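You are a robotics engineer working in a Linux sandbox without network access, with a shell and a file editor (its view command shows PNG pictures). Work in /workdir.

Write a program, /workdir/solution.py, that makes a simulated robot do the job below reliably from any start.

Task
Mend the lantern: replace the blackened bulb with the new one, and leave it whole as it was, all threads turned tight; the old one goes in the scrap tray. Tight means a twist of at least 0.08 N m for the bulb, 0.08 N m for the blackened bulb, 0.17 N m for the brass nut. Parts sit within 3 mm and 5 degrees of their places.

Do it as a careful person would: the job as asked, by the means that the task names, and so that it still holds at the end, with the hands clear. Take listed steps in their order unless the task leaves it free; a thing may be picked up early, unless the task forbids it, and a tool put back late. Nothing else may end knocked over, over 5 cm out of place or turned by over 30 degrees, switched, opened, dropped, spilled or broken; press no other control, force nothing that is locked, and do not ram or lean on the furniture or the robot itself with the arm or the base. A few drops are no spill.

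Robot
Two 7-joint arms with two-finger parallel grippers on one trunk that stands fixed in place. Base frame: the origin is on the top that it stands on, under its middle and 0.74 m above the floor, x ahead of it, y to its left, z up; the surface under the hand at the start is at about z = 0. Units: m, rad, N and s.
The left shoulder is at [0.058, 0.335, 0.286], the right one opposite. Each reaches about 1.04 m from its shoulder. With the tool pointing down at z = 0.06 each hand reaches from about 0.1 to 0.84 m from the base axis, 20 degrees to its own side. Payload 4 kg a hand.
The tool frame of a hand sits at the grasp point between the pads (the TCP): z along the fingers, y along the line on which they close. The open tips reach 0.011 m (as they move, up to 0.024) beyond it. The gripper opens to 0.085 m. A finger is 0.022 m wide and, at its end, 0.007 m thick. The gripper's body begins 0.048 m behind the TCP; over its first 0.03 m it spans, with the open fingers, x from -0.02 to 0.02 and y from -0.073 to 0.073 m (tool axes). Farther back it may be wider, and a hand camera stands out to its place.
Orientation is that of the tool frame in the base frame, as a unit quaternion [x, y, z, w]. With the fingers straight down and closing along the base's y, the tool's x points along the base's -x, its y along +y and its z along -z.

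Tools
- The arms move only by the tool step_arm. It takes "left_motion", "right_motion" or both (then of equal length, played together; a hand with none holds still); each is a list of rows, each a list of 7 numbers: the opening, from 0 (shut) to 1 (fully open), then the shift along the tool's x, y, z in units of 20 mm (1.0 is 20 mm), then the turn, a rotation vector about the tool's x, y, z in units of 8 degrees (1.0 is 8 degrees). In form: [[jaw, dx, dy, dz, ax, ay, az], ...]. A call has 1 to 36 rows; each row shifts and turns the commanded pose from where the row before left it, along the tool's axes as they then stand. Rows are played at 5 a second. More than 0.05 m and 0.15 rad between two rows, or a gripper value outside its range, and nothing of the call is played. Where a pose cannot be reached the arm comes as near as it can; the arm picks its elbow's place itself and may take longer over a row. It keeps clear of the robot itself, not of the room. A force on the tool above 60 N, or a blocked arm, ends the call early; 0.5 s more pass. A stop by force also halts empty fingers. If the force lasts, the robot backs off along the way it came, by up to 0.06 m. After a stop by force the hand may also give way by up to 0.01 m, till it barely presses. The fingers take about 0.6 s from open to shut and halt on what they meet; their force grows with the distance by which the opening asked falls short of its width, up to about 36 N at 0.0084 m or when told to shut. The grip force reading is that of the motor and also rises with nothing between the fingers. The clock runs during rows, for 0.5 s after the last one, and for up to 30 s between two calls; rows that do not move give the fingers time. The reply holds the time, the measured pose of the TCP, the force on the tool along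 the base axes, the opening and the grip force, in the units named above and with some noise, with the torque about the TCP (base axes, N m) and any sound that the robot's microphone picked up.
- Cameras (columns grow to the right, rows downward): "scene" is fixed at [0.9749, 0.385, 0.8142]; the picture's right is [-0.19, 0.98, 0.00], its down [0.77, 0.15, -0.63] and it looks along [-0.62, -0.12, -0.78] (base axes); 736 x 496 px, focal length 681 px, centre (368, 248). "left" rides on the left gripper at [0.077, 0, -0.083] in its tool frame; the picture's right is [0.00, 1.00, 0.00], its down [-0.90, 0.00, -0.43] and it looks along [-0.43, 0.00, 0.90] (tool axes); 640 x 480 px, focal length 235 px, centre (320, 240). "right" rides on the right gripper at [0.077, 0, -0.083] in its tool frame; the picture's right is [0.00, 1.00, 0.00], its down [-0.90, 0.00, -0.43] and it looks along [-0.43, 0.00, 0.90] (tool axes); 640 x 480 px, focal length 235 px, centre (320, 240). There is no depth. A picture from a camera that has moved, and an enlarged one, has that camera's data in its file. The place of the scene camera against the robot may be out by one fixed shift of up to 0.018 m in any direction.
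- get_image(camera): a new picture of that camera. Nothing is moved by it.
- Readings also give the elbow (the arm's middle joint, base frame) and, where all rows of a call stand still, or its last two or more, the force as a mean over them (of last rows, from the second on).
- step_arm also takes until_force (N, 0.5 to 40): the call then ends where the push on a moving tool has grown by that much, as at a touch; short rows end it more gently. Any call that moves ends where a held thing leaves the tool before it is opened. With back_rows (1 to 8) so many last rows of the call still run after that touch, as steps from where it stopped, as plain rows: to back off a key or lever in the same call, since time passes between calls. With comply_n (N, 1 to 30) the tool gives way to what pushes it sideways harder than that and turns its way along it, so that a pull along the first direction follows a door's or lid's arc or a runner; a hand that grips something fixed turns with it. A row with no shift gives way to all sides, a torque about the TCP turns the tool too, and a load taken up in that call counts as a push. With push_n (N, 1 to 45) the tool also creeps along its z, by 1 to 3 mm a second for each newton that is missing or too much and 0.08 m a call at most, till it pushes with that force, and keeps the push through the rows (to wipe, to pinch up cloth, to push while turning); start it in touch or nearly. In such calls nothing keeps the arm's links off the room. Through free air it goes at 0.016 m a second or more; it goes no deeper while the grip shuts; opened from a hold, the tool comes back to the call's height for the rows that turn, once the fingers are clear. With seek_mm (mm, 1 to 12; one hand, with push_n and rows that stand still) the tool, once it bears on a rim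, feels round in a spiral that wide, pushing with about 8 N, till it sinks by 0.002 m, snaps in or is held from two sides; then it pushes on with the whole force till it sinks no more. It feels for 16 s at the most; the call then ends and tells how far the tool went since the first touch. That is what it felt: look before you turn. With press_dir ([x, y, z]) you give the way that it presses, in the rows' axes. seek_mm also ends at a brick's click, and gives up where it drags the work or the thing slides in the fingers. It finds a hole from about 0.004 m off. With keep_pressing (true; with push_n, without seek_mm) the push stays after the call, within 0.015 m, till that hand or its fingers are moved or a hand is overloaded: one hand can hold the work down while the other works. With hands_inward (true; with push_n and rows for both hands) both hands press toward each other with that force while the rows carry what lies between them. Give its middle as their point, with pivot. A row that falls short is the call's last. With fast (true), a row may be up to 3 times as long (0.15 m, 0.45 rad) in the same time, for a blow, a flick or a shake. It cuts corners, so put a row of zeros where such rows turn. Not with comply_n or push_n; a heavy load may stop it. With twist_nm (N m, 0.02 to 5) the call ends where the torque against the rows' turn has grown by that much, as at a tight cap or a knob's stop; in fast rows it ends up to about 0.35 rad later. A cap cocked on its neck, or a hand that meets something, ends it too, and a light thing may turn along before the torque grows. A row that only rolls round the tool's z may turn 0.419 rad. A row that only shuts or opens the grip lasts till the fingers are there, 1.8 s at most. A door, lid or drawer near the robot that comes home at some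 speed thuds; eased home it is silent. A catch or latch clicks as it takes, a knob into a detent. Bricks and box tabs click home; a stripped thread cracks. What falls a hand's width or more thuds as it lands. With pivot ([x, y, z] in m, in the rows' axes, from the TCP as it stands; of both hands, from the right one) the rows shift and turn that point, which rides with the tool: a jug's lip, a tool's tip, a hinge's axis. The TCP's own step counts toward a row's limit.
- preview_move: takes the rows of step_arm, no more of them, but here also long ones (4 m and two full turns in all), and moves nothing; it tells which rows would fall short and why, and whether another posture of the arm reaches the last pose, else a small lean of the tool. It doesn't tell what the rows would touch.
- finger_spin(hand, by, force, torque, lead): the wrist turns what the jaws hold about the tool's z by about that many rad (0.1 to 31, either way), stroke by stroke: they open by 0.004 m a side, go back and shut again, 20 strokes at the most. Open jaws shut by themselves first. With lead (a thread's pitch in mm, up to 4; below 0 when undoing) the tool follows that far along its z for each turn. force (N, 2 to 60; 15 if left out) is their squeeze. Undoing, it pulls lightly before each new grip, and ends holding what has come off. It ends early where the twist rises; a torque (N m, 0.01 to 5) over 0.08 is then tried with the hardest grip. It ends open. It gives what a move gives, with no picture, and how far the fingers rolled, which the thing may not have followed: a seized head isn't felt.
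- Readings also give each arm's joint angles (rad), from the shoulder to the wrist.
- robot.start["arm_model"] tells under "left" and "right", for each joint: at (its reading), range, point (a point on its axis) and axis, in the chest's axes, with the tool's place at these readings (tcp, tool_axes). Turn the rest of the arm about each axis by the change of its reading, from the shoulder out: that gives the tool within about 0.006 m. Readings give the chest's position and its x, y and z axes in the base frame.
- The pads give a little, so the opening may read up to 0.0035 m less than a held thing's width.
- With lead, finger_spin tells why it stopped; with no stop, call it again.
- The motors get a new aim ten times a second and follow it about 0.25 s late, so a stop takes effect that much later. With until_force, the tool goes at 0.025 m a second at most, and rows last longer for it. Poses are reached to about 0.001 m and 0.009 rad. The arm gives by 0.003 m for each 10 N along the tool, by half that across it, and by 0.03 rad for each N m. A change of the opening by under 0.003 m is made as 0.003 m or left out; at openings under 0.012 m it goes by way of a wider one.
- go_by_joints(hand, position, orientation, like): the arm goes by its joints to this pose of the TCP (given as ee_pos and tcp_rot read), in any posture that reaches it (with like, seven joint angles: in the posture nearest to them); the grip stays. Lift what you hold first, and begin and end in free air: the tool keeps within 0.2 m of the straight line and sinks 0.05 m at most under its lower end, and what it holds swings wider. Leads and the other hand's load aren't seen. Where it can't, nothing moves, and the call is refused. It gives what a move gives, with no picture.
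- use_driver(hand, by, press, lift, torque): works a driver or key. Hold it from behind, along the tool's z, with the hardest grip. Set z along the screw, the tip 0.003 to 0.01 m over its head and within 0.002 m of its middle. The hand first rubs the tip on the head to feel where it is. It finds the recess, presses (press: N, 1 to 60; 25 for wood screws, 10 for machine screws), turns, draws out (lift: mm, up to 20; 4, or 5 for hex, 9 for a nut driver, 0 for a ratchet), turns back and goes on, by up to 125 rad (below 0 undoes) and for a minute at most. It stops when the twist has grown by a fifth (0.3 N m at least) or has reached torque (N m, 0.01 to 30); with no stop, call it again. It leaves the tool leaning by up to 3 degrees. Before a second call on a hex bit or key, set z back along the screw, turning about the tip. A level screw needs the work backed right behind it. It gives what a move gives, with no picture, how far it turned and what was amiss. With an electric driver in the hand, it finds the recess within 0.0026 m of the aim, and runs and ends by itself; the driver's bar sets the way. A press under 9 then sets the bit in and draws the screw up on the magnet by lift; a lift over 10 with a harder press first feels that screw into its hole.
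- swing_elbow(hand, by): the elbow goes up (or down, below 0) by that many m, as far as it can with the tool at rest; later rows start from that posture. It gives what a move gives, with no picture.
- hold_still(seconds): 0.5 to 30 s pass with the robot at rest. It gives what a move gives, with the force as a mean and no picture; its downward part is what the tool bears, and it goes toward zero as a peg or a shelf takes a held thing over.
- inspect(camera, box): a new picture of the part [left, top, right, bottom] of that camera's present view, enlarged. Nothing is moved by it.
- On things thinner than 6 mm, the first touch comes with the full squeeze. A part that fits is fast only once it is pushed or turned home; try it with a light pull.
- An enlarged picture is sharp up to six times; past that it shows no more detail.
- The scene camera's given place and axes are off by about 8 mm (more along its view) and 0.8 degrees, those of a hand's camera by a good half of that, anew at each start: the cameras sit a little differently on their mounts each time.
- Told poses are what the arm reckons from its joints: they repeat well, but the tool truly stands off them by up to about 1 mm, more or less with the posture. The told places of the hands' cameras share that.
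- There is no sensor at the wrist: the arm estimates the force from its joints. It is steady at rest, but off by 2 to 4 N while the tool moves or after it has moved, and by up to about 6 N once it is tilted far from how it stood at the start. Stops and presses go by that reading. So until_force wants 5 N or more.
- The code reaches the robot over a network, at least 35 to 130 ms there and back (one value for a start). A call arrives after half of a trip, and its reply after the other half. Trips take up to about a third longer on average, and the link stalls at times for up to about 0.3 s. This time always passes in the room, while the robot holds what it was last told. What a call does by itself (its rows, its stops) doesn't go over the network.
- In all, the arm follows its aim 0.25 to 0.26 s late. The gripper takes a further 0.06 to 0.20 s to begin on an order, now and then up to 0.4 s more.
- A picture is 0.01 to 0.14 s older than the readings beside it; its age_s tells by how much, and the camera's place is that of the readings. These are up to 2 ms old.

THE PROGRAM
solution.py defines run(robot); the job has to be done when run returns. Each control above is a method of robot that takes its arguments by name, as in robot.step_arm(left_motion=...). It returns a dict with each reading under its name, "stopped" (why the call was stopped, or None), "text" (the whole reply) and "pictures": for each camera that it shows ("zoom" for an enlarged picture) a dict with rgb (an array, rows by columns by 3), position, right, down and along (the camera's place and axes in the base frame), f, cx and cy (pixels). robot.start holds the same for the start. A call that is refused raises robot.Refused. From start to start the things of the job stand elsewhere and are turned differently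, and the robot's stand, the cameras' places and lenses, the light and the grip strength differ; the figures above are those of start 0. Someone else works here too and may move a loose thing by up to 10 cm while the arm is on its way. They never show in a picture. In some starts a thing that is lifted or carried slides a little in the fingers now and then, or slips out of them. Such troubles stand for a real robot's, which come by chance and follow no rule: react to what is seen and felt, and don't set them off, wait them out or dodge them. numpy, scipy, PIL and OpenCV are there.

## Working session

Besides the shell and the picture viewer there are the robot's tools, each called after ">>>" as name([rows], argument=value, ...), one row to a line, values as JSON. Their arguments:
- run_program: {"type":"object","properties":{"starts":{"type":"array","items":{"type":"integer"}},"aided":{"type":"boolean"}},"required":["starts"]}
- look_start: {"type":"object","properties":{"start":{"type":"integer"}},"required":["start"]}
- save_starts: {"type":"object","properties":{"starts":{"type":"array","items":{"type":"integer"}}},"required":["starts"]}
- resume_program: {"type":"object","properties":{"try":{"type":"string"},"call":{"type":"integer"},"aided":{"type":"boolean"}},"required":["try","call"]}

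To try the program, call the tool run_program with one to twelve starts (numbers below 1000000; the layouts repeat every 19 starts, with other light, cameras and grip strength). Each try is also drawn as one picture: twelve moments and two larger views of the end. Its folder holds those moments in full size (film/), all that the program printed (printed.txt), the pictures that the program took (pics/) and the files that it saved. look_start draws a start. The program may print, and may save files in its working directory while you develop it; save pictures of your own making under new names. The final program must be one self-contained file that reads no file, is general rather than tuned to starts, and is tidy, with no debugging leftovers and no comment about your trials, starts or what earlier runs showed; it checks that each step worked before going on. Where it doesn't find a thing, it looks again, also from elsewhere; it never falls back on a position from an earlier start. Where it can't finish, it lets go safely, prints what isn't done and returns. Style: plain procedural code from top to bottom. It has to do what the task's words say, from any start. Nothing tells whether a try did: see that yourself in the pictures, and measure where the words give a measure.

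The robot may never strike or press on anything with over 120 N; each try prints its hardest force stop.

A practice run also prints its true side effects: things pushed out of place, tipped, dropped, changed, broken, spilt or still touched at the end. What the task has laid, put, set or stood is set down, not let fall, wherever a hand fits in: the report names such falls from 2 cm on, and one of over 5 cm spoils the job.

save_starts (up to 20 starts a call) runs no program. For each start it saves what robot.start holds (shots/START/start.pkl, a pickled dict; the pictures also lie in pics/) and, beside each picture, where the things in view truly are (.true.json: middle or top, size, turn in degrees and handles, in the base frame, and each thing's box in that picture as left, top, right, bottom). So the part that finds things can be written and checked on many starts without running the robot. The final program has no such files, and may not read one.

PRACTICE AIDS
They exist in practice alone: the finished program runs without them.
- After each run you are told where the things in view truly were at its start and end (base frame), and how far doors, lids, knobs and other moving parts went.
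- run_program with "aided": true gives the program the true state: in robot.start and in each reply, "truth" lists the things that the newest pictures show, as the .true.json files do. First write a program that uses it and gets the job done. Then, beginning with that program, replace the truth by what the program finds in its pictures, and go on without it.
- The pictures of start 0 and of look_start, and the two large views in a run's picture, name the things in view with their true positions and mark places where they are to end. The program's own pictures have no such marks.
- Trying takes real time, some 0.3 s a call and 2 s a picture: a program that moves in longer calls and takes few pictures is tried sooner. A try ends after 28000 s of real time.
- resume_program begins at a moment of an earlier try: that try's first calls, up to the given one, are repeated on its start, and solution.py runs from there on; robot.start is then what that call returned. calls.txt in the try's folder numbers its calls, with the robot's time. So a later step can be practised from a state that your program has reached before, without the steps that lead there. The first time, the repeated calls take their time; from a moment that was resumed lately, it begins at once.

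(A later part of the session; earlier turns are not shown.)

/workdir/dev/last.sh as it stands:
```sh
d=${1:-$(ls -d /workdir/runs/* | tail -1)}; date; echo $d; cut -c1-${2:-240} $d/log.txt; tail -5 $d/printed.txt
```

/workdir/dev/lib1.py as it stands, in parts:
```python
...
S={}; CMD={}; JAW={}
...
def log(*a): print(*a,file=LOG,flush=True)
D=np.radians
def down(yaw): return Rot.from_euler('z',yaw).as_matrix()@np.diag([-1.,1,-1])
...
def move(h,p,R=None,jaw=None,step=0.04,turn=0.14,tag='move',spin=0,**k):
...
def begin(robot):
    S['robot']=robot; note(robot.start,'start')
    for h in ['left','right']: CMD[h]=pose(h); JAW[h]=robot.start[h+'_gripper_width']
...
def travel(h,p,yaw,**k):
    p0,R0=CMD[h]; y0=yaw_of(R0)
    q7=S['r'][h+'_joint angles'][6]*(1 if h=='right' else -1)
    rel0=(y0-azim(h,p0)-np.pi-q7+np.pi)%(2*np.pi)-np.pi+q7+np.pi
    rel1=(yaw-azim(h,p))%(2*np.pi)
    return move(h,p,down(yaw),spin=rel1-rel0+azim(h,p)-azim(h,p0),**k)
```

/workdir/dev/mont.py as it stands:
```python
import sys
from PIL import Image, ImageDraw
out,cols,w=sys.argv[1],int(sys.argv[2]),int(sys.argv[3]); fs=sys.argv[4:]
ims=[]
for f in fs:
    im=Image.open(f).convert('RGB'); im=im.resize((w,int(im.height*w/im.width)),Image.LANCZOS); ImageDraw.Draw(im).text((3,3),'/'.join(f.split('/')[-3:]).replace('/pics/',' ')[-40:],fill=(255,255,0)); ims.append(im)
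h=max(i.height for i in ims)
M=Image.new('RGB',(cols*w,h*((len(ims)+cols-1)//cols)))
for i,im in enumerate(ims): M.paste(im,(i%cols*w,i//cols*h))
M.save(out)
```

>>> run_program(starts=[16,0,5], aided=true)

```text
start 16: the program ran to its end; ended at 326 s after 129 calls; force stops 1, the hardest at 77 N; side effects: none; picture: runs/007_start16/film.png
truly, at the start (base frame, m): glass globe middle [0.247, -0.389, 0.103], turned -45.0 degrees; wire cage middle [0.247, -0.389, 0.12], turned -45.0 degrees; bulb middle [0.26, -0.656, 0.016], turned -124.0 degrees; brass nut middle [0.201, -0.342, 0.067], turned -45.0 degrees; brass nut middle [0.294, -0.436, 0.067], turned -45.0 degrees; blackened bulb middle [0.247, -0.389, 0.098], turned -45.0 degrees; scrap tray top [0.538, -0.536, 0.004], turned 126.0 degrees; bulb block middle [0.364, -0.611, 0.012], turned -54.0 degrees; scrap tray middle [0.538, -0.536, 0.015], turned -54.0 degrees; leaflet middle [0.374, -0.194, 0.133], turned -34.0 degrees
truly, at the end (base frame, m): glass globe middle [0.248, -0.388, 0.103], turned -44.0 degrees; wire cage middle [0.247, -0.389, 0.12], turned -44.0 degrees; bulb middle [0.26, -0.656, 0.016], turned -124.0 degrees; brass nut middle [0.201, -0.342, 0.067], turned -43.0 degrees; brass nut middle [0.256, -0.463, 0.064], turned 113.0 degrees; blackened bulb middle [0.247, -0.389, 0.098], turned -45.0 degrees; scrap tray top [0.538, -0.536, 0.004], turned 126.0 degrees; leaflet middle [0.374, -0.194, 0.133], turned -34.0 degrees; bulb block middle [0.364, -0.611, 0.012], turned -54.0 degrees; scrap tray middle [0.538, -0.536, 0.015], turned -54.0 degrees

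start 0: the program ran to its end; ended at 560 s after 156 calls; force stops 0; side effects: blown bulb is still touched; picture: runs/007_start0/film.png
truly, at the start (base frame, m): glass globe middle [0.389, 0.247, 0.103], turned 45.0 degrees; wire cage middle [0.389, 0.247, 0.12], turned 45.0 degrees; bulb middle [0.488, 0.386, 0.016], turned 7.0 degrees; brass nut middle [0.342, 0.201, 0.067], turned 45.0 degrees; brass nut middle [0.436, 0.294, 0.067], turned 45.0 degrees; blackened bulb middle [0.389, 0.247, 0.098], turned 45.0 degrees; scrap tray top [0.567, 0.527, 0.004], turned -126.0 degrees; leaflet middle [0.278, 0.534, 0.133], turned 40.0 degrees; scrap tray middle [0.567, 0.527, 0.015], turned 54.0 degrees; bulb block middle [0.565, 0.313, 0.012], turned 70.0 degrees
truly, at the end (base frame, m): glass globe middle [0.658, 0.404, 0.047], turned 45.0 degrees; wire cage middle [0.63, 0.151, 0.064], turned 45.0 degrees; bulb middle [0.488, 0.386, 0.016], turned 7.0 degrees; brass nut middle [0.38, 0.173, 0.064], turned -99.0 degrees; brass nut middle [0.463, 0.256, 0.064], turned 147.0 degrees; blackened bulb middle [0.389, 0.247, 0.114], turned -164.0 degrees; scrap tray top [0.567, 0.527, 0.004], turned -126.0 degrees; bulb block middle [0.565, 0.313, 0.012], turned 70.0 degrees; leaflet middle [0.278, 0.534, 0.133], turned 40.0 degrees; scrap tray middle [0.567, 0.527, 0.015], turned 54.0 degrees

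start 5: the program ran to its end; ended at 327 s after 129 calls; force stops 1, the hardest at 94 N; side effects: none; picture: runs/007_start5/film.png
truly, at the start (base frame, m): glass globe middle [0.247, -0.389, 0.103], turned -45.0 degrees; wire cage middle [0.247, -0.389, 0.12], turned -45.0 degrees; bulb middle [0.383, -0.488, 0.016], turned -91.0 degrees; brass nut middle [0.201, -0.342, 0.067], turned -45.0 degrees; brass nut middle [0.294, -0.436, 0.067], turned -45.0 degrees; blackened bulb middle [0.247, -0.389, 0.098], turned -45.0 degrees; scrap tray top [0.527, -0.559, 0.004], turned 139.0 degrees; leaflet middle [0.346, -0.12, 0.133], turned -51.0 degrees; scrap tray middle [0.527, -0.559, 0.015], turned -41.0 degrees; bulb block middle [0.234, -0.609, 0.012], turned -45.0 degrees
truly, at the end (base frame, m): glass globe middle [0.248, -0.389, 0.103], turned -56.0 degrees; wire cage middle [0.247, -0.389, 0.12], turned -44.0 degrees; bulb middle [0.383, -0.488, 0.016], turned -91.0 degrees; brass nut middle [0.201, -0.342, 0.067], turned -38.0 degrees; brass nut middle [0.257, -0.462, 0.064], turned -115.0 degrees; blackened bulb middle [0.247, -0.389, 0.098], turned -45.0 degrees; scrap tray top [0.527, -0.559, 0.004], turned 139.0 degrees; bulb block middle [0.234, -0.609, 0.012], turned -45.0 degrees; leaflet middle [0.346, -0.12, 0.133], turned -51.0 degrees; scrap tray middle [0.527, -0.559, 0.015], turned -41.0 degrees
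```

```bash
cd /workdir; sh dev/last.sh runs/007_start16 330 | sed 's/ tilt / t/; s/(\[0.201, -0.342, 0.067\], -45.0, 0)//' | awk 'NR%1==0' | grep -v '^grip' | cut -c1-290
```

```text
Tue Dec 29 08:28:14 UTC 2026
runs/007_start16
start l t0.0 p[0.4582, -0.045, 0.382] yaw -0.0 t0.1 F[-0.3, 0.0, 0.0] M[-0.06, -0.07, -0.03] w0.0853 0
start r t0.0 p[0.4417, -0.6444, 0.2998] yaw -0.0 t0.0 F[0.0, 0.0, 0.0] M[0.01, 0.0, 0.0] w0.0853 0
move l t1.9 p[0.2922, 0.1106, 0.3796] yaw -0.0 t0.3 F[-0.7, -1.6, -0.6] M[0.24, 0.05, -0.08] w0.0853 0 q[0.677, 0.012, -0.075, 1.613, 0.002, 1.511, 2.388]
move r t2.9 p[0.4416, -0.644, 0.35] yaw -0.0 t0.1 F[0.6, 1.9, -0.3] M[-0.14, 0.12, 0.02] w0.0853 0 q[-0.49, 0.445, 0.347, 1.161, -0.147, 1.557, -2.335]
move r t4.7 p[0.3674, -0.5087, 0.3302] yaw 45.2 t0.3 F[-1.7, 1.6, 0.2] M[-0.24, -0.1, -0.02] w0.0853 0 q[-0.372, 0.106, 0.178, 1.672, -0.017, 1.36, -1.801]
move r t7.7 p[0.2935, -0.4353, 0.2003] yaw 135.0 t0.3 F[1.0, 1.9, 0.0] M[-0.11, 0.14, -0.18] w0.0343 0 q[-0.36, 0.026, 0.066, 2.222, 0.002, 0.897, -0.361] [, ([0.294, -0.436, 0.067], -45.0, 0)]
move r t10.0 p[0.2943, -0.4352, 0.09] yaw 134.7 t0.3 F[0.2, 0.4, 0.8] M[0.03, -0.01, 0.06] w0.0343 0 q[-0.374, 0.311, 0.063, 2.41, -0.038, 0.426, -0.323] [, ([0.294, -0.436, 0.067], -45.0, 0)]
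move r t11.2 p[0.2943, -0.4356, 0.09] yaw 110.9 t0.1 F[0.2, 0.5, 0.6] M[0.06, 0.05, -0.05] w0.0343 0 q[-0.283, 0.311, 0.18, 2.414, -0.133, 0.428, -0.632] [, ([0.294, -0.436, 0.067], -45.0, 0)]
strokes r t25.8 p[0.294, -0.4357, 0.0913] yaw 110.9 t0.3 F[1.7, 0.5, -0.5] M[0.07, 0.27, 0.0] w0.0317 0 q[-0.309, 0.302, 0.15, 2.417, -0.117, 0.422, -0.646] [, ([0.294, -0.436, 0.068], -139.0, 0)]
strokes r t40.3 p[0.2949, -0.4357, 0.0928] yaw 111.1 t0.3 F[1.2, 1.1, 0.0] M[-0.18, -0.02, -0.17] w0.0320 0 q[-0.307, 0.3, 0.157, 2.41, -0.124, 0.436, -0.634] [, ([0.294, -0.436, 0.068], 120.0, 0)]
strokes r t54.5 p[0.2942, -0.4357, 0.0937] yaw 110.9 t0.3 F[0.1, 1.2, 1.7] M[0.04, 0.04, -0.02] w0.0320 0 q[-0.316, 0.297, 0.147, 2.41, -0.113, 0.44, -0.648] [, ([0.294, -0.436, 0.069], 22.0, 0)]
strokes r t69.0 p[0.2941, -0.4352, 0.0945] yaw 110.9 t0.1 F[1.5, -0.4, 0.7] M[0.18, 0.44, 0.08] w0.0320 0 q[-0.312, 0.291, 0.14, 2.41, -0.094, 0.44, -0.674] [, ([0.294, -0.436, 0.07], -98.0, 0)]
pull r t71.5 p[0.294, -0.4351, 0.0945] yaw 111.1 t0.1 F[1.4, -0.4, 1.1] M[0.17, 0.4, 0.08] w0.0244 30 q[-0.314, 0.291, 0.138, 2.412, -0.093, 0.44, -0.674] STOP stopped in row 3 (right hand): force [, ([0.294, -0.436, 0.07], -98.0, 0)]
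move r t72.2 p[0.2941, -0.4352, 0.0945] yaw 111.1 t0.2 F[0.4, 2.3, 6.9] M[0.19, 0.41, 0.07] w0.0244 30 q[-0.318, 0.293, 0.136, 2.41, -0.094, 0.442, -0.67] [, ([0.294, -0.436, 0.07], -98.0, 0)]
strokes r t88.0 p[0.2943, -0.436, 0.0945] yaw 110.7 t0.2 F[2.1, 2.3, 0.3] M[-0.24, 0.29, 0.15] w0.0325 0 q[-0.321, 0.293, 0.126, 2.407, -0.075, 0.443, -0.7] [, ([0.294, -0.436, 0.071], 161.0, 0)]
pull r t90.3 p[0.2944, -0.4361, 0.0938] yaw 111.3 t0.2 F[0.6, 1.2, 0.2] M[-0.07, 0.16, 0.31] w0.0247 30 q[-0.325, 0.297, 0.122, 2.409, -0.073, 0.438, -0.693] STOP stopped in row 3 (right hand): force [, ([0.294, -0.436, 0.071], 161.0, 0)]
move r t91.0 p[0.2944, -0.436, 0.0938] yaw 111.2 t0.4 F[0.8, -1.5, 0.2] M[-0.09, 0.21, 0.33] w0.0247 31 q[-0.321, 0.297, 0.122, 2.409, -0.072, 0.436, -0.696] [, ([0.294, -0.436, 0.071], 161.0, 0)]
strokes r t106.5 p[0.2945, -0.4349, 0.0943] yaw 111.0 t0.4 F[-0.3, 1.9, 0.9] M[-0.25, 0.05, -0.08] w0.0320 0 q[-0.346, 0.293, 0.106, 2.41, -0.086, 0.44, -0.681] [, ([0.294, -0.436, 0.071], 67.0, 0)]
pull r t108.7 p[0.2941, -0.435, 0.0943] yaw 111.1 t0.1 F[0.8, 1.7, 0.5] M[-0.11, 0.2, -0.14] w0.0244 30 q[-0.339, 0.295, 0.11, 2.407, -0.077, 0.445, -0.689] STOP stopped in row 3 (right hand): force [, ([0.294, -0.436, 0.071], 68.0, 0)]
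move r t109.4 p[0.2941, -0.435, 0.0943] yaw 111.1 t0.3 F[0.3, 4.3, 0.9] M[-0.08, 0.17, -0.15] w0.0244 30 q[-0.34, 0.297, 0.108, 2.405, -0.079, 0.447, -0.688] [, ([0.294, -0.436, 0.071], 68.0, 0)]
strokes r t124.6 p[0.2939, -0.4362, 0.0953] yaw 111.0 t0.3 F[1.2, 1.3, 0.4] M[-0.24, 0.56, -0.11] w0.0320 0 q[-0.354, 0.291, 0.103, 2.407, -0.084, 0.445, -0.675] [, ([0.294, -0.436, 0.072], -41.0, 0)]
pull r t127.0 p[0.2945, -0.4358, 0.0954] yaw 111.0 t0.3 F[0.2, 0.6, 0.6] M[0.0, 0.24, -0.23] w0.0244 31 q[-0.34, 0.295, 0.108, 2.4, -0.073, 0.454, -0.693] STOP stopped in row 3 (right hand): force [, ([0.294, -0.436, 0.072], -41.0, 0)]
move r t127.7 p[0.2945, -0.4358, 0.0954] yaw 111.0 t0.3 F[-0.3, 0.8, 3.3] M[-0.01, 0.26, -0.23] w0.0244 31 q[-0.34, 0.295, 0.11, 2.4, -0.073, 0.456, -0.693] [, ([0.294, -0.436, 0.072], -41.0, 0)]
strokes r t143.4 p[0.294, -0.4355, 0.0962] yaw 110.9 t0.2 F[1.6, 1.7, 0.3] M[-0.05, 0.43, -0.16] w0.0320 0 q[-0.347, 0.288, 0.103, 2.407, -0.075, 0.447, -0.693] [, ([0.294, -0.436, 0.073], -164.0, 0)]
pull r t145.7 p[0.2943, -0.4356, 0.0954] yaw 111.0 t0.2 F[1.9, 1.3, 0.5] M[0.01, 0.46, -0.2] w0.0247 31 q[-0.349, 0.29, 0.101, 2.409, -0.075, 0.443, -0.691] STOP stopped in row 3 (right hand): force [, ([0.294, -0.436, 0.073], -164.0, 0)]
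move r t146.4 p[0.2943, -0.4356, 0.0954] yaw 111.0 t0.2 F[1.9, 1.3, 0.5] M[0.01, 0.43, -0.21] w0.0247 30 q[-0.349, 0.291, 0.101, 2.409, -0.075, 0.443, -0.689] [, ([0.294, -0.436, 0.073], -164.0, 0)]
strokes r t162.0 p[0.2933, -0.4359, 0.0965] yaw 111.0 t0.2 F[0.9, 1.8, 0.4] M[-0.2, 0.08, -0.15] w0.0317 0 q[-0.351, 0.286, 0.105, 2.407, -0.08, 0.45, -0.681] [, ([0.294, -0.436, 0.073], 112.0, 0)]
pull r t164.8 p[0.2939, -0.4357, 0.1] yaw 111.1 t0.3 F[1.2, 1.8, 0.1] M[-0.27, 0.25, -0.1] w0.0237 23 q[-0.349, 0.276, 0.105, 2.402, -0.075, 0.466, -0.686] [, ([0.294, -0.436, 0.076], 112.0, 0)]
move r t166.4 p[0.2938, -0.4356, 0.126] yaw 135.0 t0.2 F[2.8, -0.3, 0.3] M[0.12, 0.49, -0.02] w0.0237 23 q[-0.407, 0.199, 0.021, 2.361, 0.0, 0.581, -0.356] [, ([0.294, -0.436, 0.103], 135.0, 1)]
move r t167.9 p[0.256, -0.4627, 0.1152] yaw 112.3 t0.2 F[2.4, 0.8, -0.2] M[-0.14, 0.39, -0.01] w0.0237 23 q[-0.482, 0.195, 0.14, 2.435, -0.056, 0.517, -0.513] [, ([0.256, -0.463, 0.092], 113.0, 0)]
setdown r t170.0 p[0.2558, -0.4627, 0.087] yaw 112.4 t0.2 F[1.4, -0.8, -0.1] M[0.16, 0.3, -0.13] w0.0237 23 q[-0.503, 0.29, 0.12, 2.477, -0.094, 0.38, -0.473] STOP stopped in row 4 (right hand): force [, ([0.256, -0.463, 0.064], 113.0, 0)]
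move r t172.8 p[0.2565, -0.4615, 0.2005] yaw 112.4 t0.0 F[1.1, 2.5, -0.6] M[-0.32, 0.21, -0.02] w0.0341 0 q[-0.438, -0.026, 0.154, 2.272, 0.005, 0.895, -0.588] [, ([0.256, -0.463, 0.064], 113.0, 0)]
move r t174.1 p[0.3184, -0.4578, 0.3006] yaw 134.8 t0.4 F[1.6, 0.7, 1.5] M[-0.09, 0.11, 0.1] w0.0341 0 q[-0.356, -0.031, 0.099, 1.913, 0.009, 1.257, -0.335] [, ([0.256, -0.463, 0.064], 113.0, 0)]
move r t177.2 p[0.1986, -0.7564, 0.3321] yaw 44.7 t0.0 F[0.1, 1.9, 0.9] M[-0.15, 0.02, -0.13] w0.0341 0 q[-0.853, 0.356, 0.6, 1.391, -0.199, 1.456, -0.916] [, ([0.256, -0.463, 0.064], 113.0, 0)]
move l t180.3 p[0.1902, -0.1999, 0.33] yaw -44.9 t0.3 F[-0.1, -0.7, 0.8] M[0.07, 0.02, 0.03] w0.0853 0 q[1.161, 0.607, -0.358, 0.976, 0.202, 1.587, 2.471] [, ([0.256, -0.463, 0.064], 113.0, 0)]
move l t182.7 p[0.2001, -0.3426, 0.2014] yaw -44.9 t0.2 F[-0.8, -0.1, -1.4] M[-0.03, -0.02, -0.09] w0.0335 0 q[1.314, 1.105, -0.309, 0.377, 0.278, 1.672, 2.499] [, ([0.256, -0.463, 0.064], 113.0, 0)]
move l t184.7 p[0.2002, -0.3425, 0.1749] yaw -44.9 t0.2 F[-1.8, -0.4, 1.2] M[0.03, -0.14, -0.03] w0.0335 0 q[1.3, 1.101, -0.311, 0.473, 0.278, 1.583, 2.485] left hand out of reach, approached as far as the arm can: row 3 (row 3: the arm would meet the other arm; short by 0.014 m and 0.0 ra
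move l t186.0 p[0.2009, -0.3424, 0.1741] yaw -68.8 t0.3 F[-1.3, -0.6, -0.3] M[0.03, -0.02, -0.09] w0.0335 0 q[1.286, 1.105, -0.368, 0.478, 0.325, 1.581, 2.89] [, ([0.256, -0.463, 0.064], 113.0, 0)]
strokes l t187.8 p[0.2003, -0.3426, 0.1748] yaw -46.2 t0.2 F[-1.1, -1.2, -0.9] M[0.15, -0.07, -0.07] w0.0177 0 q[1.311, 1.096, -0.255, 0.476, 0.229, 1.578, 2.519] left hand out of reach, approached as far as the arm can: row 3 (row 3: the arm would meet the other arm; short by 0.0 m and 0.
strokes l t188.7 p[0.2004, -0.3426, 0.1749] yaw -46.2 t0.2 F[-1.2, -1.4, -0.9] M[0.17, -0.08, -0.07] w0.0177 0 q[1.311, 1.096, -0.257, 0.478, 0.229, 1.578, 2.52] left hand out of reach, approached as far as the arm can: row 2 (row 2: the arm would meet the other arm; short by 0.0 m and 0.4
strokes l t189.7 p[0.2004, -0.3426, 0.1748] yaw -46.2 t0.2 F[-1.0, -1.5, -1.0] M[0.19, -0.05, -0.06] w0.0177 0 q[1.311, 1.096, -0.257, 0.478, 0.229, 1.578, 2.52] left hand out of reach, approached as far as the arm can: row 2 (row 2: the arm would meet the other arm; short by 0.0 m and 0.4
strokes l t190.7 p[0.2004, -0.3426, 0.1748] yaw -46.2 t0.2 F[-1.2, -1.4, -1.0] M[0.17, -0.08, -0.07] w0.0177 0 q[1.311, 1.096, -0.257, 0.478, 0.229, 1.578, 2.52] left hand out of reach, approached as far as the arm can: row 2 (row 2: the arm would meet the other arm; short by 0.0 m and 0.4
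pull l t192.6 p[0.2003, -0.3423, 0.1787] yaw -46.2 t0.2 F[-0.8, -1.5, -1.7] M[0.19, -0.02, -0.1] w0.0177 0 q[1.311, 1.094, -0.257, 0.469, 0.229, 1.587, 2.522] [, ([0.256, -0.463, 0.064], 113.0, 0)]
move l t193.8 p[0.2003, -0.3427, 0.1873] yaw -38.5 t0.3 F[-1.4, 0.5, -1.1] M[-0.21, -0.14, 0.01] w0.0177 0 q[1.318, 1.094, -0.239, 0.44, 0.215, 1.614, 2.395] left hand out of reach, approached as far as the arm can: row 2 (row 2: the arm would meet the other arm; short by 0.01 m and 0.14 r
move l t195.1 p[0.2304, -0.3124, 0.1777] yaw -59.6 t0.3 F[-1.0, -1.3, 0.8] M[0.22, 0.02, 0.06] w0.0177 0 q[1.218, 1.004, -0.309, 0.682, 0.262, 1.475, 2.768] [, ([0.256, -0.463, 0.064], 113.0, 0)]
setdown l t197.1 p[0.231, -0.3124, 0.1419] yaw -59.3 t0.2 F[-0.7, 0.2, 1.7] M[-0.15, -0.03, 0.04] w0.0177 0 q[1.211, 1.026, -0.309, 0.75, 0.269, 1.389, 2.754] [, ([0.256, -0.463, 0.064], 113.0, 0)]
move l t199.9 p[0.2305, -0.3126, 0.2619] yaw -59.5 t0.2 F[-0.3, -2.0, -0.3] M[0.26, 0.11, -0.07] w0.0335 0 q[1.258, 1.019, -0.312, 0.368, 0.271, 1.766, 2.808] [, ([0.256, -0.463, 0.064], 113.0, 0)]
move l t201.6 p[0.1736, -0.2015, 0.392] yaw -59.3 t0.3 F[0.5, -1.2, -1.4] M[0.21, 0.16, 0.01] w0.0335 0 q[1.213, 0.62, -0.375, 0.756, 0.22, 1.791, 2.705] [, ([0.256, -0.463, 0.064], 113.0, 0)]
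move l t204.7 p[0.2412, 0.1172, 0.4422] yaw 6.5 t0.2 F[-1.2, -0.7, 0.7] M[0.02, -0.08, 0.0] w0.0335 0 q[0.756, -0.075, -0.089, 1.497, -0.01, 1.716, 2.182] [, ([0.256, -0.463, 0.064], 113.0, 0)]
park [ 0.4384 -0.7495  0.    ] [ 0.6506 -0.4525  0.    ] 0.0801123489524102
move r t205.6 p[0.1984, -0.7565, 0.3023] yaw 44.8 t0.3 F[1.2, 1.6, -0.8] M[-0.18, 0.24, -0.06] w0.0341 0 q[-0.85, 0.368, 0.597, 1.473, -0.208, 1.361, -0.902] [([0.247, -0.389, 0.12], -45.0, 0)]
move r t208.8 p[0.2473, -0.3868, 0.2995] yaw 134.9 t0.4 F[0.6, 0.2, 0.2] M[0.07, 0.23, -0.19] w0.0400 0 q[-0.271, -0.255, 0.016, 2.096, 0.01, 1.304, -0.504] [([0.247, -0.389, 0.12], -45.0, 0)]
move r t210.7 p[0.2482, -0.3881, 0.1926] yaw 134.8 t0.4 F[1.3, 0.9, 1.7] M[-0.08, 0.3, -0.06] w0.0400 0 q[-0.272, -0.101, 0.023, 2.372, 0.01, 0.876, -0.499] [([0.247, -0.389, 0.12], -45.0, 0)]
move r t213.3 p[0.2474, -0.3882, 0.1932] yaw 134.8 t0.6 F[-1.6, -1.8, 3.2] M[0.04, -0.22, -0.2] w0.0221 39 q[-0.272, -0.106, 0.019, 2.374, 0.014, 0.876, -0.508] STOP stopped in row 3 (right hand): force [([0.247, -0.389, 0.12], -45.0, 0)]
move r t214.5 p[0.2476, -0.3881, 0.1934] yaw 134.8 t0.4 F[0.0, -1.6, -0.2] M[-0.05, 0.33, -0.15] w0.0221 39 q[-0.271, -0.106, 0.021, 2.372, 0.012, 0.878, -0.504] STOP stopped in row 2 (right hand): force [([0.247, -0.389, 0.12], -45.0, 0)]
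move r t215.7 p[0.2817, -0.4519, 0.2142] yaw 134.7 t0.2 F[2.3, 0.3, -0.2] M[-0.04, 0.75, -0.05] w0.0000 30 q[-0.356, -0.009, 0.15, 2.199, 0.003, 0.955, -0.286] STOP stopped in row 4 (right hand): the held thing left the tool; the commanded pose is now the measured one [([0.248, -0.389, 0.1
move r t219.1 p[0.4383, -0.7494, 0.1542] yaw 134.7 t0.5 F[0.4, -0.2, 1.3] M[0.06, 0.19, -0.06] w0.0000 29 q[-0.712, 0.738, 0.236, 1.283, -0.169, 1.147, 0.169] [([0.248, -0.389, 0.12], -45.0, 0)]
setdown r t220.9 p[0.4385, -0.7494, 0.125] yaw 134.7 t0.3 F[1.5, 2.1, -0.2] M[-0.18, 0.23, -0.29] w0.0000 30 q[-0.714, 0.77, 0.229, 1.325, -0.178, 1.07, 0.175] [([0.248, -0.389, 0.12], -45.0, 0)]
move r t223.5 p[0.4381, -0.7497, 0.2499] yaw 134.7 t0.2 F[2.2, 0.1, 0.8] M[-0.08, 0.26, 0.03] w0.0400 0 q[-0.714, 0.658, 0.248, 1.114, -0.148, 1.389, 0.148] [([0.248, -0.389, 0.12], -45.0, 0)]
move r t226.6 p[0.2469, -0.3887, 0.2489] yaw 135.1 t0.3 F[1.8, -0.4, 0.2] M[0.03, 0.39, -0.3] w0.0801 0 q[-0.291, -0.202, 0.014, 2.234, 0.005, 1.114, -0.48] [([0.247, -0.389, 0.103], -45.0, 0)]
move r t229.3 p[0.2481, -0.3896, 0.1356] yaw 135.1 t0.4 F[-0.8, 3.0, 26.2] M[-0.27, 0.43, -0.07] w0.0840 18 q[-0.29, 0.049, 0.019, 2.503, 0.003, 0.585, -0.476] [([0.247, -0.389, 0.103], -45.0, 0)]
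move r t231.7 p[0.2477, -0.3894, 0.136] yaw 135.0 t0.6 F[4.5, 0.0, -1.3] M[0.11, 0.34, -0.18] w0.0840 36 q[-0.29, 0.042, 0.019, 2.506, 0.003, 0.583, -0.478] STOP stopped in row 2 (right hand): force [([0.247, -0.389, 0.103], -45.0, 0)]
move r t233.5 p[0.2787, -0.3928, 0.1636] yaw 133.4 t11.5 F[12.7, -6.7, 7.0] M[-0.25, 0.35, 0.33] w0.0551 0 q[-0.251, 0.185, 0.031, 2.22, 0.002, 0.939, -0.543] STOP stopped in row 5 (right hand): the held thing left the tool; the commanded pose is now the measured one [([0.243, -0.384, 0.10
move r t237.3 p[0.6402, -0.4488, 0.082] yaw 133.3 t12.6 F[1.0, -0.1, -0.6] M[0.21, 0.24, 0.04] w0.0541 0 q[-0.19, 1.051, 0.058, 0.88, -0.061, 1.433, -0.586] [([0.248, -0.389, 0.103], -43.0, 0)]
setdown r t239.1 p[0.6397, -0.4487, 0.0513] yaw 133.3 t12.5 F[0.6, -0.5, 0.2] M[0.21, 0.1, -0.01] w0.0541 0 q[-0.188, 1.084, 0.058, 0.911, -0.063, 1.367, -0.585] [([0.248, -0.389, 0.103], -43.0, 0)]
move r t241.9 p[0.6421, -0.4502, 0.2416] yaw 133.3 t12.4 F[1.7, 0.0, -0.6] M[0.05, 0.49, 0.07] w0.0801 0 q[-0.195, 0.967, 0.07, 0.543, -0.066, 1.848, -0.597] [([0.248, -0.389, 0.103], -43.0, 0)]
move r t245.1 p[0.2389, -0.3856, 0.2173] yaw 135.0 t0.6 F[2.1, 1.4, -0.5] M[0.06, 0.38, -0.06] w0.0481 0 q[-0.255, -0.173, 0.047, 2.328, 0.007, 0.995, -0.49] [([0.247, -0.389, 0.098], -45.0, 0)]
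move r t247.2 p[0.2433, -0.3853, 0.1677] yaw 135.0 t0.6 F[3.5, 0.7, 4.8] M[-0.1, 0.51, 0.1] w0.0437 2 q[-0.248, -0.066, 0.052, 2.452, 0.002, 0.747, -0.489] STOP stopped in row 5 (right hand): the force on the tool passed its limit at 77 N (the readings are from after the stop); the command
spin r t267.2 p[0.247, -0.3887, 0.1731] yaw 137.2 t1.3 F[1.9, 0.6, -1.0] M[-0.03, 0.35, -0.19] w0.0395 0 q[-0.251, -0.077, 0.073, 2.436, -0.009, 0.763, -0.415] STOP it turns too hard, or the strokes slip, at about 3.39 N m stops so far: 1, the hardest at 77 N|fingers rolled: -0.07|strokes:
spin r t286.4 p[0.247, -0.3887, 0.1732] yaw 137.4 t1.6 F[1.2, 2.1, 1.5] M[-0.04, 0.35, -0.12] w0.0408 0 q[-0.253, -0.079, 0.084, 2.436, -0.021, 0.763, -0.391] STOP it turns too hard, or the strokes slip, at about 3.32 N m stops so far: 1, the hardest at 77 N|fingers rolled: -0.087|strokes:
spin r t305.6 p[0.2467, -0.3887, 0.1733] yaw 137.7 t2.1 F[1.4, -1.3, 0.5] M[0.32, 0.04, -0.01] w0.0408 0 q[-0.257, -0.079, 0.098, 2.438, -0.035, 0.764, -0.361] STOP it turns too hard, or the strokes slip, at about 3.24 N m stops so far: 1, the hardest at 77 N|fingers rolled: -0.087|strokes
spin r t325.4 p[0.2465, -0.3889, 0.1734] yaw 137.8 t2.6 F[0.5, 0.5, 2.0] M[-0.03, 0.12, -0.16] w0.0395 0 q[-0.26, -0.082, 0.108, 2.442, -0.045, 0.761, -0.335] STOP it turns too hard, or the strokes slip, at about 3.41 N m stops so far: 1, the hardest at 77 N|fingers rolled: -0.087|strokes:
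```

```bash
cd /workdir; sh dev/last.sh runs/007_start0 500 | sed 's/ tilt / t/; s/ q\[[^]]*\]//' | awk '/^park/{f=1} f' | cut -c1-330;  grep -c '^strokes' runs/007_start0/log.txt; ls runs/007_start0/pics/*zoom.png | wc -l; python3 dev/mont.py /tmp/m.png 4 420 $(ls runs/007_start0/pics/*zoom.png | sed -n '3,7p;15,40p' | head -24)
```

```text
park [0.6293 0.1485 0.    ] [0.6576 0.4031 0.    ] 0.08402495216123532
move l t394.1 p[0.3804, 0.1743, 0.3] yaw 68.2 t0.1 F[0.1, 1.0, 0.1] M[-0.18, 0.03, -0.12] w0.0338 0 [([0.389, 0.249, 0.12], 45.0, 0)]
move l t398.7 p[0.3896, 0.2482, 0.2996] yaw -134.7 t0.3 F[-0.8, 0.2, 0.5] M[-0.05, -0.26, -0.17] w0.0399 0 [([0.389, 0.249, 0.12], 45.0, 0)]
move l t400.9 p[0.3885, 0.248, 0.1931] yaw -135.0 t0.3 F[-0.3, 0.9, -0.2] M[-0.03, -0.08, -0.02] w0.0399 0 [([0.389, 0.249, 0.12], 45.0, 0)]
grip l t402.3 p[0.3889, 0.2478, 0.1931] yaw -135.0 t0.3 F[-0.2, 1.2, 0.0] M[-0.11, -0.15, 0.08] w0.0220 36 [([0.389, 0.248, 0.12], 45.0, 0)]
move l t403.8 p[0.3891, 0.2478, 0.2054] yaw -135.0 t0.3 F[-1.2, 0.6, -2.1] M[-0.23, -0.16, -0.2] w0.0220 36 [([0.39, 0.248, 0.132], 45.0, 0)]
move l t408.6 p[0.3889, 0.2487, 0.3055] yaw -135.0 t0.3 F[-0.9, -0.1, -1.5] M[0.0, -0.1, -0.12] w0.0220 36 [([0.389, 0.249, 0.233], 45.0, 0)]
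move l t411.7 p[0.6301, 0.1507, 0.3043] yaw -135.0 t0.3 F[-0.9, 0.5, -2.0] M[-0.08, -0.19, 0.07] w0.0220 36 [([0.63, 0.151, 0.232], 45.0, 0)]
move l t413.5 p[0.6297, 0.1504, 0.1544] yaw -135.0 t0.3 F[-0.7, 1.0, -0.5] M[-0.08, -0.27, -0.01] w0.0220 36 [([0.63, 0.151, 0.082], 45.0, 0)]
setdown l t415.4 p[0.6297, 0.1503, 0.1364] yaw -135.0 t0.3 F[-0.7, 0.3, 0.6] M[-0.04, -0.06, 0.17] w0.0220 36 STOP stopped in row 4 (left hand): force [([0.63, 0.151, 0.064], 45.0, 0)]
grip l t416.6 p[0.6297, 0.1503, 0.1363] yaw -135.0 t0.3 F[-0.3, 0.6, 0.4] M[-0.08, -0.05, 0.15] w0.0395 0 [([0.63, 0.151, 0.064], 45.0, 0)]
move l t418.0 p[0.6294, 0.1491, 0.251] yaw -135.0 t0.3 F[-0.1, 0.1, -0.1] M[-0.04, -0.15, 0.02] w0.0395 0 [([0.63, 0.151, 0.064], 45.0, 0)]
move l t420.5 p[0.388, 0.2466, 0.2505] yaw -134.8 t0.2 F[0.1, 0.7, -0.3] M[-0.1, -0.09, 0.13] w0.0794 0 [([0.389, 0.247, 0.103], 45.0, 0)]
move l t422.7 p[0.3882, 0.2463, 0.1284] yaw -134.8 t0.1 F[-1.0, 1.7, 1.0] M[-0.43, -0.2, 0.11] w0.0794 0 [([0.389, 0.247, 0.103], 45.0, 0)]
grip l t423.9 p[0.388, 0.2461, 0.1285] yaw -134.9 t0.1 F[-0.8, 1.7, 1.2] M[-0.33, -0.25, 0.14] w0.0581 18 [([0.389, 0.247, 0.103], 45.0, 0)]
move l t428.4 p[0.3875, 0.2464, 0.226] yaw -134.8 t0.1 F[-0.9, 0.5, -2.6] M[0.02, -0.24, -0.03] w0.0581 18 [([0.389, 0.248, 0.2], 45.0, 0)]
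move l t432.0 p[0.657, 0.4034, 0.241] yaw -134.8 t0.1 F[-1.9, 1.2, -1.3] M[-0.28, -0.38, -0.08] w0.0581 17 [([0.658, 0.404, 0.216], 45.0, 0)]
move l t433.8 p[0.6566, 0.4028, 0.0918] yaw -134.9 t0.1 F[-1.3, 1.0, -0.2] M[-0.17, -0.18, -0.09] w0.0581 17 [([0.658, 0.404, 0.066], 45.0, 0)]
setdown l t435.7 p[0.6571, 0.4027, 0.0722] yaw -134.9 t0.1 F[-1.6, 0.8, 1.4] M[-0.1, -0.17, 0.0] w0.0581 18 STOP stopped in row 3 (left hand): force [([0.658, 0.404, 0.047], 45.0, 0)]
grip l t436.9 p[0.657, 0.4027, 0.0722] yaw -134.9 t0.1 F[-1.0, 0.8, 0.4] M[-0.1, -0.17, 0.0] w0.0806 0 [([0.658, 0.404, 0.047], 45.0, 0)]
move l t438.8 p[0.6566, 0.4032, 0.251] yaw -134.9 t0.1 F[-0.3, 1.1, -0.3] M[-0.22, -0.09, 0.06] w0.0806 0 [([0.658, 0.404, 0.047], 45.0, 0)]
move l t442.1 p[0.3898, 0.2475, 0.2198] yaw -134.8 t0.1 F[-0.8, 1.3, 0.2] M[-0.29, -0.11, -0.04] w0.0483 0 [([0.389, 0.247, 0.098], 45.0, 0)]
move l t443.9 p[0.3898, 0.2474, 0.1261] yaw -134.8 t0.0 F[-0.8, -0.2, 1.4] M[-0.02, -0.08, 0.08] w0.0483 0 [([0.389, 0.247, 0.098], 45.0, 0)]
spin l t517.2 p[0.3889, 0.2474, 0.1339] yaw -135.4 t1.0 F[-0.6, 1.2, -0.3] M[-0.11, -0.28, 0.0] w0.0479 0 fingers rolled: -12.566|strokes: 6 [([0.389, 0.247, 0.105], 45.0, 0)]
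spin l t559.9 p[0.3894, 0.2461, 0.143] yaw 14.9 t1.0 F[-0.8, 1.0, -1.9] M[-0.26, -0.16, -0.11] w0.0323 36 STOP it has come off its thread and is still held fingers rolled: -8.901|strokes: 4 [([0.389, 0.247, 0.114], -164.0, 2)]
20
33
```

View /tmp/m.png

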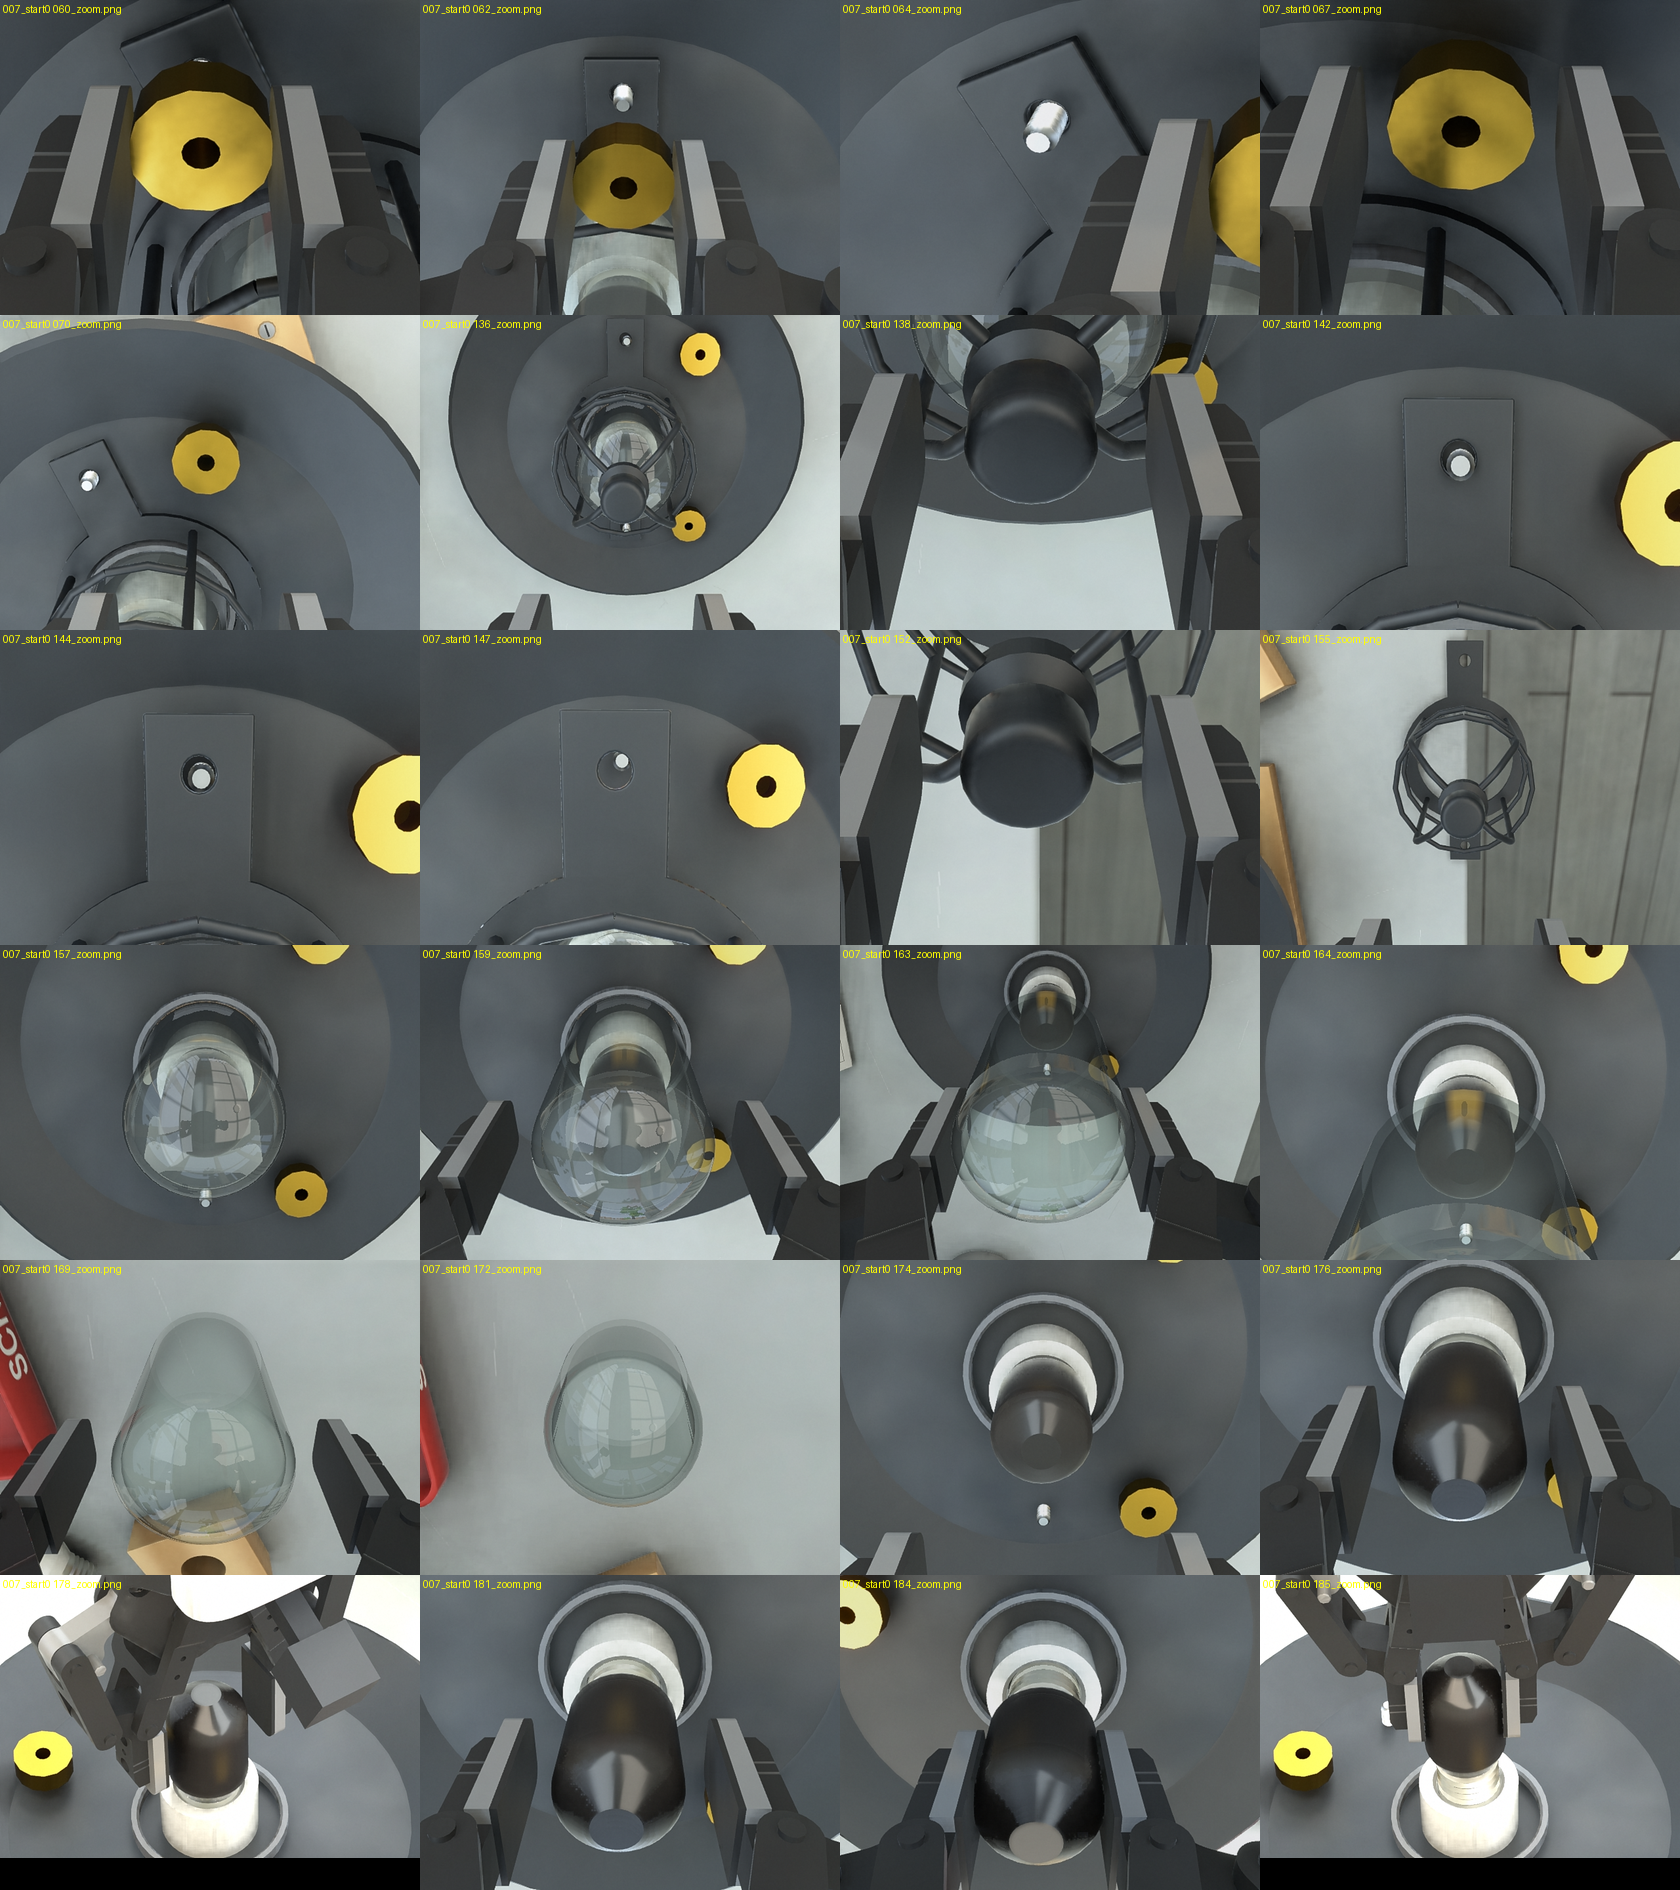

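```bash
cd /workdir; cat >> dev/lib1.py <<'E'
SH={'left':np.array([.06,.33,0]),'right':np.array([.06,-.33,0])}
Z=np.array([0,0,1.])
def unit(a): return np.array([np.cos(a),np.sin(a),0])
def tilted(yaw,t): return down(yaw)@Rot.from_rotvec([0,t,0]).as_matrix()
def preview(h,poses):
    p0,R0=CMD[h]; rows=[]
    for p,R in poses:
        rows.append([0.38,*(R0.T@(p-p0)/0.02),*(Rot.from_matrix(R0.T@R).as_rotvec()/D(8))]); p0,R0=p,R
    return S['robot'].preview_move(**{h+'_motion':[[float(x) for x in r] for r in rows]})['text']
E
cat > /tmp/e1.py <<'E'
def run(robot):
    begin(robot); S['q']=1
    N=np.array([0.2008,-0.3422,0]); o='left'; h='right'
    move(o,[0.3,0.1,0.38])
    travel(h,SH[h]+0.45*unit(D(-72))+Z*0.33,D(45))
    travel(o,[0.19,-0.2,0.33],D(-45))
    for az,elbow in ((-72,0),(-40,0)):
        travel(h,SH[h]+0.55*unit(D(az))+Z*0.33,D(90))
        log(S['r']['right_elbow'])
        for base in (-60,135):
            travel(o,[0.2,-0.25,0.3],D(base))
            for yaw in ((-72,-65,-55,-45,-20) if base<0 else (75,100,115,135,155,170,195)):
                for t in (0,8,16,30):
                    tt=-t if base<0 else t
                    R=tilted(D(yaw),D(tt)); P=N+Z*0.07-R[:,2]*0.02
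                    tx=preview(o,[(np.array([0.2,-0.25,0.3]),down(D(yaw))),(P+Z*0.11,R),(P,R)])
                    log(az,yaw,t,'back',-R[:,2].round(2),tx.replace('the arm would meet the other arm','OTHER')[:200])
    robot.get_image(camera='scene')
E
cat dev/lib1.py /tmp/e1.py > solution.py
```

```text
(no output)
```

>>> run_program(starts=[16])

```text
start 16: the program ran to its end; ended at 36 s after 106 calls; force stops 0; side effects: none; picture: runs/008_start16/film.png
truly, at the start (base frame, m): glass globe middle [0.247, -0.389, 0.103], turned -45.0 degrees; wire cage middle [0.247, -0.389, 0.12], turned -45.0 degrees; bulb middle [0.26, -0.656, 0.016], turned -124.0 degrees; brass nut middle [0.201, -0.342, 0.067], turned -45.0 degrees; brass nut middle [0.294, -0.436, 0.067], turned -45.0 degrees; blackened bulb middle [0.247, -0.389, 0.098], turned -45.0 degrees; scrap tray top [0.538, -0.536, 0.004], turned 126.0 degrees; bulb block middle [0.364, -0.611, 0.012], turned -54.0 degrees; scrap tray middle [0.538, -0.536, 0.015], turned -54.0 degrees; leaflet middle [0.374, -0.194, 0.133], turned -34.0 degrees
truly, at the end (base frame, m): glass globe middle [0.247, -0.389, 0.103], turned -45.0 degrees; wire cage middle [0.247, -0.389, 0.12], turned -45.0 degrees; bulb middle [0.26, -0.656, 0.016], turned -124.0 degrees; brass nut middle [0.201, -0.342, 0.067], turned -45.0 degrees; brass nut middle [0.294, -0.436, 0.067], turned -45.0 degrees; blackened bulb middle [0.247, -0.389, 0.098], turned -45.0 degrees; scrap tray top [0.538, -0.536, 0.004], turned 126.0 degrees; leaflet middle [0.374, -0.194, 0.133], turned -34.0 degrees; bulb block middle [0.364, -0.611, 0.012], turned -54.0 degrees; scrap tray middle [0.538, -0.536, 0.015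], turned -54.0 degrees
```

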